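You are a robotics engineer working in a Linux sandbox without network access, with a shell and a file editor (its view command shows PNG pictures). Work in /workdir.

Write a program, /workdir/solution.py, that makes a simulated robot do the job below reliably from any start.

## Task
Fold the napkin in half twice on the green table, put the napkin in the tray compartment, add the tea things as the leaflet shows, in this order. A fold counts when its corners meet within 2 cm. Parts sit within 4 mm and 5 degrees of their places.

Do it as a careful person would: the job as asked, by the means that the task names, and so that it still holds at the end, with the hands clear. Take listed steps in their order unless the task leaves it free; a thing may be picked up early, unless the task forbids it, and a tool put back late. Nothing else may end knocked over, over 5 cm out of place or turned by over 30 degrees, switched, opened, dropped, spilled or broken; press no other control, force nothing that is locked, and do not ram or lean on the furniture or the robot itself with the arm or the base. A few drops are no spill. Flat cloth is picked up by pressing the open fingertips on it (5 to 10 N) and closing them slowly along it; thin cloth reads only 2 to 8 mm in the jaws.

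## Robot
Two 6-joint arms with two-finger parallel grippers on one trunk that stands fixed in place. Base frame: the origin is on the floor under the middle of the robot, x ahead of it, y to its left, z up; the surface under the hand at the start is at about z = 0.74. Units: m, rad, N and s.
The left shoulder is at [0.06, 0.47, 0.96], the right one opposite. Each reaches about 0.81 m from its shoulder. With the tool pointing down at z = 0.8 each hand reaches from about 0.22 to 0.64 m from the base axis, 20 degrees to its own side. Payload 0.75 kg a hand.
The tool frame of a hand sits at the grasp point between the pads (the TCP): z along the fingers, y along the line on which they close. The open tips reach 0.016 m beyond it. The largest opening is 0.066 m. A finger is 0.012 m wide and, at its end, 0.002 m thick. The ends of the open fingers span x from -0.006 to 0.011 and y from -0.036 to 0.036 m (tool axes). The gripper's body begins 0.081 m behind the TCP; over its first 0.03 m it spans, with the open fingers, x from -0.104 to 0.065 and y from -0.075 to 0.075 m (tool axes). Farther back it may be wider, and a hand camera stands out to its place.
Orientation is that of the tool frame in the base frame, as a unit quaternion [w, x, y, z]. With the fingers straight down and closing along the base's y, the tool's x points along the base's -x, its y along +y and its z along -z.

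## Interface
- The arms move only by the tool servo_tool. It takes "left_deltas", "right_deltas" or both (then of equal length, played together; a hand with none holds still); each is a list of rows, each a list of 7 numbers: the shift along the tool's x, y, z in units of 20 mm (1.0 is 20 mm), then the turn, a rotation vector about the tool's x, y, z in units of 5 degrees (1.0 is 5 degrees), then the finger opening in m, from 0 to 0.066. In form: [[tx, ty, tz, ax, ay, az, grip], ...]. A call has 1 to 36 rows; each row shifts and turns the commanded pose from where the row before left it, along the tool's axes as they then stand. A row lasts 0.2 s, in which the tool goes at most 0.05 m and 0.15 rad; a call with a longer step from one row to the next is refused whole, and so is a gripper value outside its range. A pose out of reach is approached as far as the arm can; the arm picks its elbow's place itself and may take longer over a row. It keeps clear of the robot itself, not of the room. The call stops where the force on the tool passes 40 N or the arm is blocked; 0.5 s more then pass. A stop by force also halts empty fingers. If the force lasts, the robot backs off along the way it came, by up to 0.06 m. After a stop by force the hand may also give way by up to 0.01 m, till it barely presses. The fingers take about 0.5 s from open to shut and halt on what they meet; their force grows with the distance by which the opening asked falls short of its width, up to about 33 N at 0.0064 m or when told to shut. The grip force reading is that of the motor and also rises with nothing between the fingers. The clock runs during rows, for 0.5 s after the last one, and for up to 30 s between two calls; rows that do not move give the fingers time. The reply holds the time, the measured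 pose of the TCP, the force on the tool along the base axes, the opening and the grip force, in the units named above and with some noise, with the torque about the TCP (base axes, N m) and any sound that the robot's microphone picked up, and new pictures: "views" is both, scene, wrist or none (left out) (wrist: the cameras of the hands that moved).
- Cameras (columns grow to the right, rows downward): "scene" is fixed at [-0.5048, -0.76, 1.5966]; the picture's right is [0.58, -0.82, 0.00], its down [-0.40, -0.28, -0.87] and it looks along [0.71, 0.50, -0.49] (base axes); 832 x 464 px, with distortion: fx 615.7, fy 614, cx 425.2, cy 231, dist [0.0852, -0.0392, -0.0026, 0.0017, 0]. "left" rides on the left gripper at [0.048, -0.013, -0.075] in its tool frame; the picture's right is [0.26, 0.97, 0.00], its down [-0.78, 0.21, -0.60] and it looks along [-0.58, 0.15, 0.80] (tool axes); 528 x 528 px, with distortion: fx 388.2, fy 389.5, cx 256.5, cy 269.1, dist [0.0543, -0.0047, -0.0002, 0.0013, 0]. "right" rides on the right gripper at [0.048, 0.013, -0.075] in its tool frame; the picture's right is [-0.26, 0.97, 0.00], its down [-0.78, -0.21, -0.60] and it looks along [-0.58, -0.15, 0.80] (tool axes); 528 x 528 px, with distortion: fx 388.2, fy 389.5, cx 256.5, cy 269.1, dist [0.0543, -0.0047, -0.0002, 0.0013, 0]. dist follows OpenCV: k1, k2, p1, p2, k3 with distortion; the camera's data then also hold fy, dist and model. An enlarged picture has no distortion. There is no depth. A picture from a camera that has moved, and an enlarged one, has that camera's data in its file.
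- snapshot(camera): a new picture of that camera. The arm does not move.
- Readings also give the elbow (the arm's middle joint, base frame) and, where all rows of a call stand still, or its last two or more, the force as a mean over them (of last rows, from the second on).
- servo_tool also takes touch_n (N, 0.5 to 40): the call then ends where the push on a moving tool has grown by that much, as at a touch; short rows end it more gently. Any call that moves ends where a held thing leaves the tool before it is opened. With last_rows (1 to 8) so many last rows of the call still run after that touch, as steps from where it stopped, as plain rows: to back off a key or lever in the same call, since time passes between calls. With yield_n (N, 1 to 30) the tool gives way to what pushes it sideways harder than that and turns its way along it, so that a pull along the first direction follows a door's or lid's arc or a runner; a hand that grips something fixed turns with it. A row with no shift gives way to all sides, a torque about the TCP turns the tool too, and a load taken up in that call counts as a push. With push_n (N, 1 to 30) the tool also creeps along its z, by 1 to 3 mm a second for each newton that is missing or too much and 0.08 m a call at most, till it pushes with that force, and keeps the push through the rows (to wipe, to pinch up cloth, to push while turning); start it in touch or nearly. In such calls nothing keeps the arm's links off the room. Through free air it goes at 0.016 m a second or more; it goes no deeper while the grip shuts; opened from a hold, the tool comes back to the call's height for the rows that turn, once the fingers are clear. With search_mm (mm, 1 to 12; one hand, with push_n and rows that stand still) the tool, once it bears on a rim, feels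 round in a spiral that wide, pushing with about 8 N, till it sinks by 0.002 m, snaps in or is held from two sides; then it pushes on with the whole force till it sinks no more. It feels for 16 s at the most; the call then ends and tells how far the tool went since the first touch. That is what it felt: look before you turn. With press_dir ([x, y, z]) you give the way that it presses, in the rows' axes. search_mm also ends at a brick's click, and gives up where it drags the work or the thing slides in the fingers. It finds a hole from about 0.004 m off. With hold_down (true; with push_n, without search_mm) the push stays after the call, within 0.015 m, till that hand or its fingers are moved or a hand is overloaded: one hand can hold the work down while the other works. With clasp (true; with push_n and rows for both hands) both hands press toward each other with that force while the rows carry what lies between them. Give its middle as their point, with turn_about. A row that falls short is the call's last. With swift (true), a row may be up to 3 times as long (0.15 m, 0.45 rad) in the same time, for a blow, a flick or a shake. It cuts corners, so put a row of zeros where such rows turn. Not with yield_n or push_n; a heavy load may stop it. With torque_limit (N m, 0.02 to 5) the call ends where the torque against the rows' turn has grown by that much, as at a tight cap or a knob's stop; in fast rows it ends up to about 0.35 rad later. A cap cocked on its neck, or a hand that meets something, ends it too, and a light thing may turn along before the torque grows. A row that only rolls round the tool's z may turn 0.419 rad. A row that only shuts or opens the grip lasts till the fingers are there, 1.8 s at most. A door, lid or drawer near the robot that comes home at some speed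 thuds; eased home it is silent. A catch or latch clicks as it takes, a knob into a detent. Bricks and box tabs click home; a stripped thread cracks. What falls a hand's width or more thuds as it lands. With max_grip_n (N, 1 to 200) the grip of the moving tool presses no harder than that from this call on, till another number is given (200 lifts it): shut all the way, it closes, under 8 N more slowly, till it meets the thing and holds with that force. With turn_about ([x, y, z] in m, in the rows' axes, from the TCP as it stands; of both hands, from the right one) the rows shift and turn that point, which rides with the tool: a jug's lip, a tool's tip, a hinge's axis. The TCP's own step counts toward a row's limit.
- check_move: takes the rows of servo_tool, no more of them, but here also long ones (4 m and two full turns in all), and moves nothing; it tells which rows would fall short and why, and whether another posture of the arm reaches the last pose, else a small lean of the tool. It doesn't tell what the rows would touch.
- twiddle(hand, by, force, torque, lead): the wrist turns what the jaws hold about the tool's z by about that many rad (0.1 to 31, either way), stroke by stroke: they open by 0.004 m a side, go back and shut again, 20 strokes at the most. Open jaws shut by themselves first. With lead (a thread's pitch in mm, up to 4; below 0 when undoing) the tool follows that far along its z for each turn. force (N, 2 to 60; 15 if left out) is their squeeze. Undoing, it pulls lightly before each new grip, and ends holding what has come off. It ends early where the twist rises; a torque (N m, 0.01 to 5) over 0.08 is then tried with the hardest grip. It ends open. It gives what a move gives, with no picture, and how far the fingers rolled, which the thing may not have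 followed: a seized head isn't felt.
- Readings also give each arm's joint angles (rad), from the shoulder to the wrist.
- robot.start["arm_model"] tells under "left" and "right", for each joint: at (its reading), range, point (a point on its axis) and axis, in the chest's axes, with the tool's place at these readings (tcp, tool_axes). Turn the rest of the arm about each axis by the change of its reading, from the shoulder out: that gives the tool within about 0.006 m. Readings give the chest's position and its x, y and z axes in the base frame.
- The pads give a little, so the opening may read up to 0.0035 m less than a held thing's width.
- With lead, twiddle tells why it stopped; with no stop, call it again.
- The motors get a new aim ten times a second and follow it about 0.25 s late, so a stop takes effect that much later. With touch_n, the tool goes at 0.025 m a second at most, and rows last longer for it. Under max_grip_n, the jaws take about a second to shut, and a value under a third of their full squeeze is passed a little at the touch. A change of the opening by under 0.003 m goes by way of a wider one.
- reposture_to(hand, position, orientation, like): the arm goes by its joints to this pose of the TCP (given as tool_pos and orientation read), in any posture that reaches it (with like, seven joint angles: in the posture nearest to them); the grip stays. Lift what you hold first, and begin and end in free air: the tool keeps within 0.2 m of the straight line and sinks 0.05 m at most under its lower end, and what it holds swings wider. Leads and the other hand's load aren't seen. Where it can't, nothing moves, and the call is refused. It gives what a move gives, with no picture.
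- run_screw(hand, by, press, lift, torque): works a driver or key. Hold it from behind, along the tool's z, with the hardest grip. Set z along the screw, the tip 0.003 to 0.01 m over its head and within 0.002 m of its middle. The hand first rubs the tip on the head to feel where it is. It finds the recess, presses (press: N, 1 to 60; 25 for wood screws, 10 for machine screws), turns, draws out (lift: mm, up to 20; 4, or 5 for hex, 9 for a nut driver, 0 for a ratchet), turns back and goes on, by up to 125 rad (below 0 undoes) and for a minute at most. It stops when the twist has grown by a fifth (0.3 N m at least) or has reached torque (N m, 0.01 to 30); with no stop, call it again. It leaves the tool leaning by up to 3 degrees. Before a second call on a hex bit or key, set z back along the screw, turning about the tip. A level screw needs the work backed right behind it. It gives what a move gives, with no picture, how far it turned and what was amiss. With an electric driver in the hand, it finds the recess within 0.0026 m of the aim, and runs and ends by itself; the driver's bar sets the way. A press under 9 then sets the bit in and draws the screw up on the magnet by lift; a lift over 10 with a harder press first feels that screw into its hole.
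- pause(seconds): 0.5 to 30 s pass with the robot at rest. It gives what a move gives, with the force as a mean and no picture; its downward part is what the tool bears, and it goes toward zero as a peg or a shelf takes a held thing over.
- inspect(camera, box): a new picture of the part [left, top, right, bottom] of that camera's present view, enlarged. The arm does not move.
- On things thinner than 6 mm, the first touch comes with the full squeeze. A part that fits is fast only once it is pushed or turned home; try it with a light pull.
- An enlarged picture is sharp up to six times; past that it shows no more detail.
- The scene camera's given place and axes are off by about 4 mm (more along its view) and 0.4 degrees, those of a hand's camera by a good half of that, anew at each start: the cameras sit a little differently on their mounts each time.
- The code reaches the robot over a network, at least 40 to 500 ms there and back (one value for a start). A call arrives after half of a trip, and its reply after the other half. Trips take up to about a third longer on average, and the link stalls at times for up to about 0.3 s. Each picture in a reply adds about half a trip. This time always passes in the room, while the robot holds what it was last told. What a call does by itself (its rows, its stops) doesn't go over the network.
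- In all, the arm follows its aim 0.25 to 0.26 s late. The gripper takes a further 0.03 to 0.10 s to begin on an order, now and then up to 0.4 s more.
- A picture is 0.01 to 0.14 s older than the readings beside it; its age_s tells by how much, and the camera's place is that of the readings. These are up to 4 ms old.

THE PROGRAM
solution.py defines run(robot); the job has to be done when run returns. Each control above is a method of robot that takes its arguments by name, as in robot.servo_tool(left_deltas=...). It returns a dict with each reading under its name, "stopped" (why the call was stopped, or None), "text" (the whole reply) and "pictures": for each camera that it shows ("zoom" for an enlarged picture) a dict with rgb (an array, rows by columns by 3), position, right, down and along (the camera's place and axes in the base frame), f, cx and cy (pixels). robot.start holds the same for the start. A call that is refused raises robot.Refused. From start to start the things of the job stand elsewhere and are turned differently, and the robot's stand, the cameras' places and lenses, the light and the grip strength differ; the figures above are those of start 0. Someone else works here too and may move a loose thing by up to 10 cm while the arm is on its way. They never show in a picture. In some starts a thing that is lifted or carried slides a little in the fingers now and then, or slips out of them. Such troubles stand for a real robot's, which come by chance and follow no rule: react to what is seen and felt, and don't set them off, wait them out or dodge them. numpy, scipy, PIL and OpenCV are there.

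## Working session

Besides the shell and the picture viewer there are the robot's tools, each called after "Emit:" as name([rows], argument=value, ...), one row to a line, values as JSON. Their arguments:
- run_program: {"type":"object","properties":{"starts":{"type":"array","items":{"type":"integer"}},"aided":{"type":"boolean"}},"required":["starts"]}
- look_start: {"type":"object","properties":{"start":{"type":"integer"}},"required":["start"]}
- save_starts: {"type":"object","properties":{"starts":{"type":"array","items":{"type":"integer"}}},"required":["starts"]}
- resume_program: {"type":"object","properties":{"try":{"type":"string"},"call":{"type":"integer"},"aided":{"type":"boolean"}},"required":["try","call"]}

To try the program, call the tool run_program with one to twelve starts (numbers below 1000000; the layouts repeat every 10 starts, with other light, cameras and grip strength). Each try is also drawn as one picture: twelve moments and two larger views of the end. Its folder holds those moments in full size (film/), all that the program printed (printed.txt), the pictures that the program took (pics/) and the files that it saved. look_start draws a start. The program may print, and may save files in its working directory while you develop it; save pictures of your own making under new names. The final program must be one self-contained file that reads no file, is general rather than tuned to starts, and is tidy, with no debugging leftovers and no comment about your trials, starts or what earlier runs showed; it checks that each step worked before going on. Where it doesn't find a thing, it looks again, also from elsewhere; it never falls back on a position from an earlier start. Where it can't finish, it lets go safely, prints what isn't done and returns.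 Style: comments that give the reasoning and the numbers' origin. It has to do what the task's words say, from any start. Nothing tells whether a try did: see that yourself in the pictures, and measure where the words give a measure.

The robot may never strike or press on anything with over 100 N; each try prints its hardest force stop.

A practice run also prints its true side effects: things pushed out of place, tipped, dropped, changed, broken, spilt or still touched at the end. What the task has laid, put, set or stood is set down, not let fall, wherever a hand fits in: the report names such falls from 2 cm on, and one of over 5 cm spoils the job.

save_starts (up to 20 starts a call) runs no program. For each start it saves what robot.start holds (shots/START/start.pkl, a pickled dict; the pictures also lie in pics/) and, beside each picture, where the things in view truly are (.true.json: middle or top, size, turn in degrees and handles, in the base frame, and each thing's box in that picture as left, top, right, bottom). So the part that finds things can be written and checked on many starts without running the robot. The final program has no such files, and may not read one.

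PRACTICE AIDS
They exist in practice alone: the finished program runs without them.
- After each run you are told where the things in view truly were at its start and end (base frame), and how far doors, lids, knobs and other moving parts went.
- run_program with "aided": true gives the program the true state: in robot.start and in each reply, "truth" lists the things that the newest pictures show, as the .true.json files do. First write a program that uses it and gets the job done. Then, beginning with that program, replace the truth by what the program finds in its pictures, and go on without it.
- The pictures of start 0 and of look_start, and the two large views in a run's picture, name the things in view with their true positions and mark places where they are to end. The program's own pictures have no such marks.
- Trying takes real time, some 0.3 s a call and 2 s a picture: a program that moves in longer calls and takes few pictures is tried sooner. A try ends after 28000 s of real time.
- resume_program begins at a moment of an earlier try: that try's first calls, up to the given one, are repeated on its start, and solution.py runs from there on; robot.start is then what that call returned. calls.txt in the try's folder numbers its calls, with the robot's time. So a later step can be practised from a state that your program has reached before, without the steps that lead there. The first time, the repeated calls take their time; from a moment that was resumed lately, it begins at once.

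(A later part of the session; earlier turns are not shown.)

View /tmp/a.png

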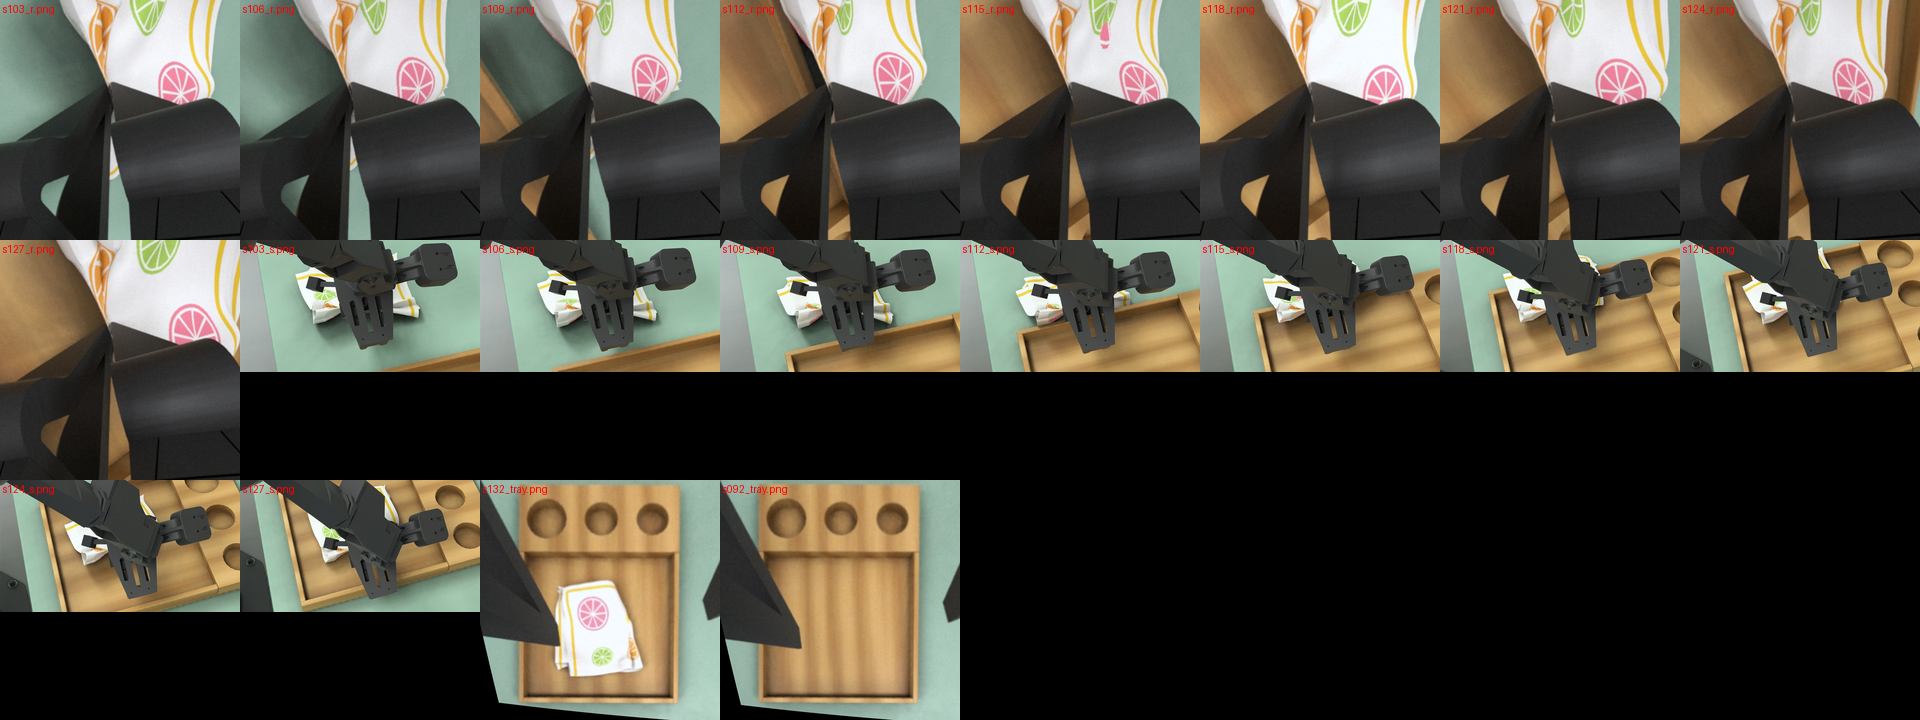

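```bash
cd /workdir/dev; wc -l src/*.py; cat src/f_napkin.py
```

```text
   160 src/a_geom.py
   386 src/b_arm.py
   178 src/c_calib.py
   248 src/d_see.py
    61 src/e_tray.py
   359 src/f_napkin.py
   443 src/g_tea.py
    45 src/h_run.py
  1880 total


# ---------------------------------------------------------------- the napkin
#
# Pinching crumples this cloth, so corners are never pinched. Both hands pinch the line of the
# fold and lift it until the halves hang side by side, which brings their corners together.
# Then they draw it along while they lower it, so that it comes to lie from the corners on.

NAPKIN = 0.32                            # its side
TOE = np.array([0.008, 0.0, 0.0156])     # the corner of a fingertip that a leaning hand stands on


class Cloth:
    """The smallest rectangle round the napkin, and the views that show it there."""

    def __init__(self, grid, outline, views):
        cell, size, angle = cv2.minAreaRect(outline)
        self.outline = points = grid.point(outline)
        self.views = views
        # The far corners are the ones that have to meet, and they lie flat, unlike a fold.
        left, right = (points[np.argsort(points @ along(wrap(angle, 90) + a))[-5:]].mean(0) for a in (45, -45))
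        self.heading = bearing(left - right) - 90 if max(size) * grid.step > 0.25 else wrap(angle, 90)
        self.ahead, self.left = along(self.heading), along(self.heading + 90)
        self.depth, self.width = (np.ptp(points @ way) for way in (self.ahead, self.left))
        self.middle, self.far = grid.point(cell), (left + right) / 2
        self.fill = cv2.contourArea(cv2.convexHull(outline)) / (size[0] * size[1])

    def folds(self):
        """How often it has been neatly folded in half; None if it lies any other way.

        A fold's ridge takes up as much as 3 cm of a half; lying askew adds as much to it, and
        leaves up to a fifth of the rectangle bare."""
        sides = np.array([self.depth, self.width])
        whole, halved = np.abs(sides - NAPKIN + 0.01) < 0.03, np.abs(sides - NAPKIN / 2 + 0.003) < 0.035
        return int(halved.sum()) if (whole | halved).all() and self.fill > 0.78 else None


def outline_cloth(views, middle):
    """The napkin as these views show it on the level of this point, or None."""
    grid = Grid(middle, 0.33, 0.001)
    pixels = [view.project(grid.points()) for view in views]

    def shown(hues, brightness):
        return np.array([view.sample(p, coloured(view, hues) * view.clear * (view.rgb[..., 1] > brightness)) > 0.5
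                         for view, p in zip(views, pixels)])

    seen = shown(" ".join(HUES), -1)
    ground = cv2.morphologyEx(np.uint8(shown("table wood", 60).any(0)), cv2.MORPH_OPEN, grid.disc(0.006))
    if not ground.any():
        return None
    on_table = cv2.erode(cv2.fillConvexPoly(0 * ground, cv2.convexHull(cv2.findNonZero(ground)), 1), grid.disc(0.006))
    # What stands up from the table lands elsewhere in each view, so all of them have to agree.
    white = (shown("grey", 100) | ~seen).all(0) * seen.any(0) * on_table
    # Opening takes off slivers of floor along the table's edge, and closing bridges the 6 mm
    # stripe that parts the hem from the rest.
    white = cv2.morphologyEx(white, cv2.MORPH_OPEN, np.ones((3, 3)))
    white = cv2.morphologyEx(white, cv2.MORPH_CLOSE, grid.disc(0.014))
    printed = shown("yellow lime pink", 0).any(0)
    best, most = None, 400
    for contour in cv2.findContours(white, cv2.RETR_EXTERNAL, cv2.CHAIN_APPROX_NONE)[0]:
        # The leaflet is white, too, but has far less colour on it.
        if cv2.contourArea(contour) > 4000:
            count = printed[cv2.fillPoly(0 * white, [contour], 1) > 0].sum()
            if count > most:
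                best, most = Cloth(grid, contour[:, 0], views), count
    return best


def find_cloth(rig, around):
    """Look at the napkin on the table from both sides, till it shows whole in the middle of the views."""
    cloth = None
    for aside in np.array([(0, 0, 0), (0.08, 0, 0), (-0.08, 0.1, 0), (0, -0.2, 0)]):
        around = cloth.middle + aside / 5 if cloth else around + aside
        rig.go({arm: [arm.stretched(around + [-0.05, 0.18 * SIDE[name], 0.24], attitude(-78 * SIDE[name]))]
                for name, arm in rig.arms.items()}, speed=0.2, grip=OPEN, rest=2)
        cloth = outline_cloth([rig.look(name) for name in rig.arms], around)
        if cloth and cloth.folds() is not None and norm(cloth.middle - around) < 0.05:
            return cloth
    raise Trouble("the napkin lies neither flat nor neatly folded" if cloth else "the napkin was not found")


def find_table_edge(cloth):
    """How near the robot (x) the table is seen to reach in front of the napkin."""
    xs = np.arange(cloth.middle[0] - cloth.depth / 2 - 0.012, 0.1, -0.002)
    points = np.array([[[x, cloth.middle[1] + y, cloth.middle[2]] for y in np.linspace(-0.25, 0.25, 51)] for x in xs])
    green = sum(view.sample(view.project(points), coloured(view, "table") * view.clear * (view.rgb[..., 1] > 70))
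                for view in cloth.views)
    return xs[max(np.argmin(np.r_[green.sum(1) > 1.5, False]) - 1, 0)]


def print_shift(cloth, view, point):
    """By how much a hand close above sees the print round a point off where it was surveyed.

    That is the hand's own error here. None if the print doesn't match: it has been moved."""
    grid = Grid(point, 0.1, 0.001)
    images, seen = (np.array(x) for x in zip(*[v.from_above(grid) for v in cloth.views + [view]]))
    hues = np.array([cv2.GaussianBlur(np.diff(np.log(image + 8)), (0, 0), 1.5) for image in images])
    before = (hues[:-1] * seen[:-1, ..., None]).sum(0) / np.maximum(seen[:-1].sum(0), 1)[..., None]
    inner = np.s_[10:-10, 10:-10]
    usable = seen[-1] & (cv2.erode(np.uint8(seen[:-1].any(0)), grid.disc(0.02)) > 0)
    match = np.nan_to_num(cv2.matchTemplate(np.float32(before), hues[-1][inner], cv2.TM_CCOEFF_NORMED,
                                            mask=np.uint8(usable[inner])), posinf=0, neginf=0)
    _, best, _, cell = cv2.minMaxLoc(cv2.resize(match, None, fx=5, fy=5, interpolation=cv2.INTER_LANCZOS4))
    shift = np.r_[10 - (np.array(cell) - 2) / 5, 0] * grid.step
    NOTE("match", view.camera, best, shift)
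    return shift if best > 0.6 and np.abs(shift).max() < 0.009 else None


def on_toe(point, axes):
    return point - axes @ TOE, axes


def touch_down(rig, holds):
    """From just above, set each hand's toes on its (point, axes), without a push."""
    rig.trim({arm: on_toe(point + 0.008 * UP, axes) for arm, (point, axes) in holds.items()}, 0.001, 3)
    rig.move({arm: [on_toe(*hold)] for arm, hold in holds.items()}, speed=0.03, free=False)


def pinch(rig, holds, squeeze, sweep=None):
    """From just above, pinch the cloth at each hand's (point, axes); returns whether all hold.

    The hands shift by sweep, if given, while their jaws close."""
    swept = None if sweep is None else {arm: on_toe(point + sweep, axes) for arm, (point, axes) in holds.items()}
    touch_down(rig, holds)
    # The press starts within the 5 to 10 N that the task names, lower for a hand that has to
    # slide, and gets lighter each time that the closing is stopped.
    for force in (8, 6, 5, 4, 3)[sweep is not None:]:
        rig.press(holds, force)
        rows = max(1, round(max(arm.width for arm in holds) / (0.011 if sweep is None else 0.008)))
        # The robot may take the sliding cloth for a thing that is lost, or friction for a blow.
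        if not rig.fingers(holds, 0.0065, rows, 0, swept):
            break
    # The ridge has to be clamped while the fingers still press, or it sinks out of the jaws.
    # Jaws that rub on the table stall at a few newtons, unless their force is named.
    rig.fingers(holds, 0, rest=1, max_grip_n=squeeze)
    rig.press(holds, 0, rest=2)
    NOTE("pinch", [(arm.width, arm.squeeze) for arm in holds])
    if min(arm.width for arm in holds) > 0.0008:  # a doubled layer reads 1.4 mm or more
        return True
    rig.fingers(holds, OPEN, rows=4, max_grip_n=200)
    return False


def fold(rig, cloth, holds, opening, squeeze, shift, run):
    """Fold along the line through the holds. That line is laid down over the run, shifted by shift.

    Returns False, with the napkin not lifted, if it has been moved or could not be pinched."""
    def over(height):
        return {arm: [arm.stretched(point + height * UP, axes, TOE, hinge)] for arm, (point, axes) in holds.items()}

    def path(*stations):
        return {arm: [arm.stretched(point + shift + (share - 1) * run + height * UP,
                                    turn(hinge * np.radians(roll)) @ axes, TOE, hinge)
                      for share, height, roll in stations] for arm, (point, axes) in holds.items()}

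    hinge = np.cross(UP, unit(run))
    hang = (NAPKIN - opening) / 2 - 0.005  # what lay under and between the fingers is in the jaws
    # The hems have to graze the table till they trail; landing steeply, they fold under.
    # The hands roll over, so that the ridge in their jaws comes to lie as well.
    lift = path((0, hang + 0.018, 25))
    lay = path((0.1, hang + 0.006, 25), (0.46, hang - 0.014, 25), (0.68, hang - 0.04, 25),
               (0.86, 0.048, 25), (1, 0.008, 25))
    leave = path((1.06, 0.04, 25), (1.03, 0.09, 5))

    rig.go(over(0.04), grip=opening, speed=0.1, rest=2)
    for arm, (point, axes) in holds.items():
        error = print_shift(cloth, rig.look(arm.name), point)
        if error is None:
            return False
        holds[arm] = point + error, axes
    rig.go(over(0.016), speed=0.1, rest=1)
    if not pinch(rig, holds, squeeze):
        rig.go(over(0.06), speed=0.07)
        return False
    rig.go({arm: rise + lift[arm] for arm, rise in over(0.08).items()}, speed=0.07, rest=2)
    NOTE("up", [(arm.width, arm.squeeze) for arm in holds])
    rig.go(lay, speed=0.06, rest=1)
    NOTE("down", [(arm.width, arm.squeeze) for arm in holds])
    rig.fingers(holds, 0.02, rows=2, max_grip_n=200)  # any wider would push the layers apart
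    rig.go(leave, speed=0.08)
    return True


def fold_first(rig, cloth):
    """Fold the far half onto the near one; returns where the napkin then is."""
    # The second fold needs both hands on one line, so the half is laid midway between the
    # shoulders, and as near them as the table's edge and the robot's platform (0.31 m) allow.
    end = np.array([max(find_table_edge(cloth) + 0.03, 0.315), 0, rig.table])
    # The second fold draws the lower layer's corners back by about 5 mm, so that gets more length.
    # If its right hem stuck out, the table would catch it there and drag it out; a line turned
    # by 0.3 degrees covers that hem by 2 mm.
    line, holds = cloth.middle + 0.0025 * cloth.ahead, {}
    for name, arm in rig.arms.items():
        point = line + SIDE[name] * (cloth.width / 2 - 0.045) * along(cloth.heading + 90.3)
        heading = cloth.heading - 90 * SIDE[name]
        holds[arm] = point, attitude(heading, max(12, arm.least_lean([point + 0.08 * UP], heading) or 0))
    rig.go({arm: [arm.stretched(point + 0.12 * UP, axes)] for arm, (point, axes) in holds.items()})
    # A single layer makes a thin ridge, which needs a hard squeeze (25 N) to stay in the jaws.
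    done = fold(rig, cloth, holds, 0.045, 25, end - cloth.middle, -0.27 * cloth.ahead)
    return end + [0.07, 0, 0] if done else cloth.middle


def fold_second(rig, cloth):
    """Fold the left half onto the right one; returns where the napkin then is."""
    far, near = (cloth.far - inset * cloth.ahead for inset in (0.028, 0.122))
    # With 35 degrees more lean, the near hand's camera box fits under the far hand's wrist.
    # Beyond 48 degrees, its camera would touch the table.
    lean = min(rig.right.least_lean([far + 0.02 * UP], cloth.heading) or 0, 15)
    holds = {rig.right: (far, attitude(cloth.heading, lean)),
             rig.left: (near, attitude(cloth.heading, min(lean + 35, 48)))}
    beside = on_toe(near + [0, 0.22, 0.16], holds[rig.left][1])
    rig.go({rig.left: [beside]}, speed=0.2)
    rig.go({rig.right: [rig.right.stretched(far + 0.06 * UP, holds[rig.right][1], TOE, cloth.ahead)]})
    rig.go({rig.left: [on_toe(near + [-0.015, 0, 0.06], holds[rig.left][1])]})
    # The fold comes to lie right of the middle, on its way to the tray. Only jaws opened all the
    # way gather up enough of the inner layer, and a squeeze of much over 11 N presses it out again.
    end = np.array([cloth.middle[0], -0.075, rig.table])
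    done = fold(rig, cloth, holds, OPEN, 11, end - cloth.middle, -0.23 * cloth.left)
    # The hands overlap from above, so they part on the level before they rise.
    (p, r), (q, s) = rig.left.pose(), rig.right.pose()
    rig.go({rig.left: [(p + [-0.015, 0.04, 0], r), beside],
            rig.right: [(q + [0, -0.04, 0.01], s), (q + [0, -0.12, 0.08], s)]})
    return end + 0.065 * cloth.left if done else cloth.middle


def outermost_corners(views, around, heading):
    """Of the napkin's corners near a point, the two farthest to the left and right of the heading."""
    grid = Grid(around, 0.045, 0.0004)
    bare, seen = np.max([[view.sample(view.project(grid.points()), mask * view.clear)
                          for mask in (coloured(view, "table wood"), 1)] for view in views], 0)
    # Closing takes out the thin pale lines of the print that have the table's hue.
    cloth = cv2.morphologyEx(np.float32(cv2.GaussianBlur(bare, (0, 0), 1) < 0.5), cv2.MORPH_CLOSE, grid.disc(0.003))
    outline = largest_patch(cloth)
    if outline is None:
        return None
    # Round a point of a hem, half is cloth; round a corner, only a quarter.
    disc = grid.disc(0.008)
    sharp = (cv2.filter2D(cloth, -1, disc / disc.sum()) < 0.41) & (cv2.erode(seen, disc, borderValue=0) > 0.99)
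    corners = grid.point(outline[sharp[outline[:, 1], outline[:, 0]]])
    order = np.argsort(corners @ along(heading + 90))
    return (corners[order[-3:]].mean(0), corners[order[:3]].mean(0)) if len(order) else None


def square_corners(rig, cloth, aside=45, within=0.015):
    """Slide corners together if the layers have fanned out; returns whether they had.

    The napkin's own four lie 45 degrees aside from its heading. Of the 2 cm allowed, 5 mm are
    kept in hand for those that the outline doesn't show."""
    arm, heading, gaps = rig.right, cloth.heading + aside, []
    middle = cloth.outline[np.argmax(cloth.outline @ along(heading))]
    for tries_left in range(4, -1, -1):
        views = []
        # Seen along its length, a hem is in its true place even if it stands up. Starting with
        # the view to the left keeps the wrist from turning the wrong way round.
        for way in sorted((heading - 40, heading + 40), key=lambda way: abs(way - 90)):
            over = middle - 0.035 * along(way) + 0.07 * UP
            rig.go({arm: [arm.stretched(over, attitude(way, 10), TOE)]}, grip=OPEN, rest=2)
            views.append(rig.look(arm.name))
        corners = outermost_corners(views, middle, heading)
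        if corners is None:
            middle = middle + 0.015 * along(heading + 90 * tries_left)
            continue
        gaps.append(norm(corners[0] - corners[1]))
        NOTE("corners", corners[0], corners[1], gaps[-1])
        if gaps[-1] < within or not tries_left:
            break
        # Each toe stands on the very hem beside its corner, where no other layer lies under it,
        # and the lean keeps the heels off the upper layers.
        left, right = (corner - 0.0065 * along(heading + side) for corner, side in zip(corners, (-32, 32)))
        middle, opening = (left + right) / 2, min(norm(left - right) - 0.003, OPEN)
        over = arm.stretched(middle + 0.016 * UP, attitude(bearing(left - right) - 90, 30), TOE, unit(left - right))
        rig.go({arm: [over]}, speed=0.1, grip=opening, rest=1)
        touch_down(rig, {arm: (middle, over[1])})
        rig.press([arm], 4)
        NOTE2("squaring", rig, "a")
        rig.fingers([arm], opening - 0.8 * gaps[-1], rows=2, rest=0)
        NOTE2("squaring", rig, "b")
        rig.press([arm], 0)
        rig.go({arm: [over]}, speed=0.06)
    if not gaps or gaps[-1] > 0.02:
        raise Trouble("the napkin's corners are not seen to meet")
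    return len(gaps) > 1


def fold_napkin(rig, around):
    """Fold the napkin twice; returns it as it then lies."""
    for _ in range(7):
        cloth = find_cloth(rig, around)
        NOTE("cloth", cloth.middle, cloth.heading, cloth.depth, cloth.width, cloth.fill, cloth.folds())
        if cloth.folds() == 2:
            rig.park(rig.left)
            return find_cloth(rig, cloth.middle) if square_corners(rig, cloth) else cloth
        around = (fold_first, fold_second)[cloth.folds()](rig, cloth)
    raise Trouble("the napkin could not be pinched")


def draw_napkin(rig, cloth, tray):
    """Take the folded napkin by the edge of its last fold and draw it into the compartment."""
    arm = rig.right

    def held(point, roll):
        return arm.stretched(point, turn(cloth.ahead * np.radians(roll)) @ attitude(cloth.heading), TOE, cloth.ahead)

    # Held 2 cm toward the first fold, which joins the layers, the napkin trails without fanning out.
    edge = cloth.middle - cloth.width / 2 * cloth.left - 0.02 * cloth.ahead
    edge[2] = rig.table + 0.002 + TRAY_FLOOR * (tray.distance(edge) < 0)
    rig.go({arm: [held(edge + 0.01 * cloth.left + 0.06 * UP, 6)]}, grip=OPEN, rest=2)
    view = rig.look(arm.name)
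    insets = np.arange(-0.02, 0.025, 0.001)
    across = edge + insets[:, None, None] * cloth.left + np.linspace(-0.008, 0.008, 9)[:, None] * cloth.ahead
    bare = view.sample(view.project(across), coloured(view, "table wood")).mean(1)
    NOTE("edge", insets[0] + 0.001 * bare.sum())
    if not 5 < bare.sum() < 40 or print_shift(cloth, view, cloth.middle + 0.003 * UP) is None:
        return
    # One finger pins all four layers 27 mm from the edge and stays there, so they don't shear.
    # The other, rolled down onto the table, sweeps the fold up against it.
    grip, sweep = edge + (insets[0] + 0.001 * bare.sum() + 0.0085) * cloth.left, 0.0175 * cloth.left
    rig.go({arm: [held(grip + 0.014 * UP, 6)]}, speed=0.1, grip=0.035, rest=1)
    if pinch(rig, {arm: (grip, held(grip, 6)[1])}, 11, sweep):
        grip = grip + sweep
        end = tray.point(COMPARTMENT, TRAY_FLOOR) + at_height(grip - cloth.middle, 0) - 0.008 * cloth.left
        way = end - grip
        # Kept low, most of the napkin stays lying, so that its layers don't fall open.
        rig.go({arm: [held(grip + share * way + height * UP, 30)
                      for share, height in ((0.07, 0.023), (0.3, 0.038), (0.93, 0.033), (1, 0.008))]},
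               speed=0.07, rest=1)
        NOTE("down", arm.width, arm.squeeze)
        rig.fingers([arm], 0.016, rows=2, max_grip_n=200)
        rig.go({arm: [held(end - 0.03 * cloth.left + height * UP, roll) for height, roll in ((0.04, 30), (0.12, 0))]},
               speed=0.1)
    else:
        rig.go({arm: [held(grip + 0.1 * UP, 0)]}, speed=0.1)


def stow_napkin(rig, cloth):
    """Put the folded napkin in the compartment; returns the tray."""
    rig.park(rig.left)
    tray = find_tray(rig)
    for _ in range(4):
        draw_napkin(rig, cloth, tray)
        tray = find_tray(rig, tray)
        floor = tray.point(COMPARTMENT, TRAY_FLOOR)
        seen = outline_cloth([tray.view], floor)
        if seen and tray.distance(seen.middle) < 0:
            cloth = seen
            NOTE("stowed", cloth.middle - floor, cloth.heading, cloth.depth, cloth.width, cloth.fill, cloth.folds())
            if cloth.folds() != 2:
                raise Trouble("the napkin came undone on its way into the tray")
            if np.abs(tray.place(cloth.outline) - COMPARTMENT).max() < COMPARTMENT_SIDE / 2 + 0.004:
                try:             # the two ends of the first fold are corners of the second, too
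                    square_corners(rig, cloth, 135, 0.018)
                except Trouble as why:
                    print(f"The ends of the first fold may lie apart: {why}.")
                square_corners(rig, cloth)
                return tray
        else:
            cloth = find_cloth(rig, at_height(cloth.middle, rig.table))
            rig.park(rig.left)
    raise Trouble("the napkin could not be put in the compartment")
```

```bash
cd /workdir/dev; cat var.sh; cat e38b.py; cat e37b.py; cat sq.sh; cat final.py
```

```text
#!/bin/bash
# var.sh body.py "PAR dict" [ckpt] ["'run',call"]
cd /workdir; (cat dev/hooks.py $1; echo "PAR=$2"; [ -n "$4" ] && echo "REPLAY=($4)") > /tmp/exp.py; dev/mk.sh /tmp/exp.py $3
_sq=square_corners
_go=Rig.go
class Done(Exception): pass
def go(rig,paths,speed=.15,final=None,**o):
    fr=_sys._getframe(1)
    if fr.f_code.co_name=='draw_napkin' and speed==.07:
        L=fr.f_locals; arm=rig.right
        if PAR.get('st'): paths={arm:[L['held'](L['grip']+s*L['way']+h*UP,r) for s,h,r in PAR['st']]}
        way=[arm.pose(arm.goal)]+paths[arm]
        for a,b in zip(way,way[1:]):
            n=max(1,round(norm(b[0]-a[0])/.04))
            for k in range(1,n+1):
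                _go(rig,{arm:[between(a,b,k/n)]},speed); v=rig.look('right'); SAVE('s%03d_r'%REC.n,v.rgb); ST('%s'%(arm.pose()[0]*1e3).round(),[arm])
                if PAR.get('scene'): SAVE('s%03d_s'%REC.n,rig.look('scene',arm.pose()[0]+[0,.03,-.02],.1).rgb)
        return
    return _go(rig,paths,speed,final,**o)
Rig.go=go
def square_corners(rig,cloth,aside=45,within=.015):
    if aside>90: raise Done()
    return _sq(rig,cloth,aside,within)
def main(robot):
    rig=Rig(robot); m=calibrate(rig)
    c=fold_napkin(rig,m)
    try: stow_napkin(rig,c)
    except Done: ST('end')
_sq=square_corners
def square_corners(rig,cloth,aside=45,within=.015):
    if aside>90: LOG('NEAR')
    try: return _sq(rig,cloth,aside,PAR['w'] if aside>90 else within)
    finally:
        if aside>90: LOG('FAR')
def main(robot):
    rig=Rig(robot); m=calibrate(rig)
    c=fold_napkin(rig,m); t=stow_napkin(rig,c); find_tray(rig,t)
#!/bin/bash
# sq.sh prefix : true (=) and seen (~) corner spreads through the squaring
for d in /workdir/runs/$1_*; do echo -n "${d##*start}: "; awk '/ST look/{printf "%s",$NF} /\] corners/{printf "~%.0f ",$NF*1000} /NEAR|FAR/{printf "%s ",$3} /stowed/{printf "| tray "} /STOPPED/{printf "[stop] "} /Trouble|Error/{printf "%s ",$0}' $d/log.txt | cut -c1-250; echo; done | grep .
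import glob,re
s=''.join(open(f).read() for f in sorted(glob.glob('/workdir/dev/src/*.py')))
s=''.join(l for l in s.splitlines(True) if not re.match(r'\s*(NOTE2?\(|WATCH2\(|view\.dbg)',l))
s=re.sub(r'\n{4,}','\n\n\n',s)
s=re.sub(r'\n+(# -{20,})',r'\n\n\n\1',s)
open('/workdir/solution.py','w').write(s)
print(len(s.splitlines()),max(map(len,s.splitlines())))
```

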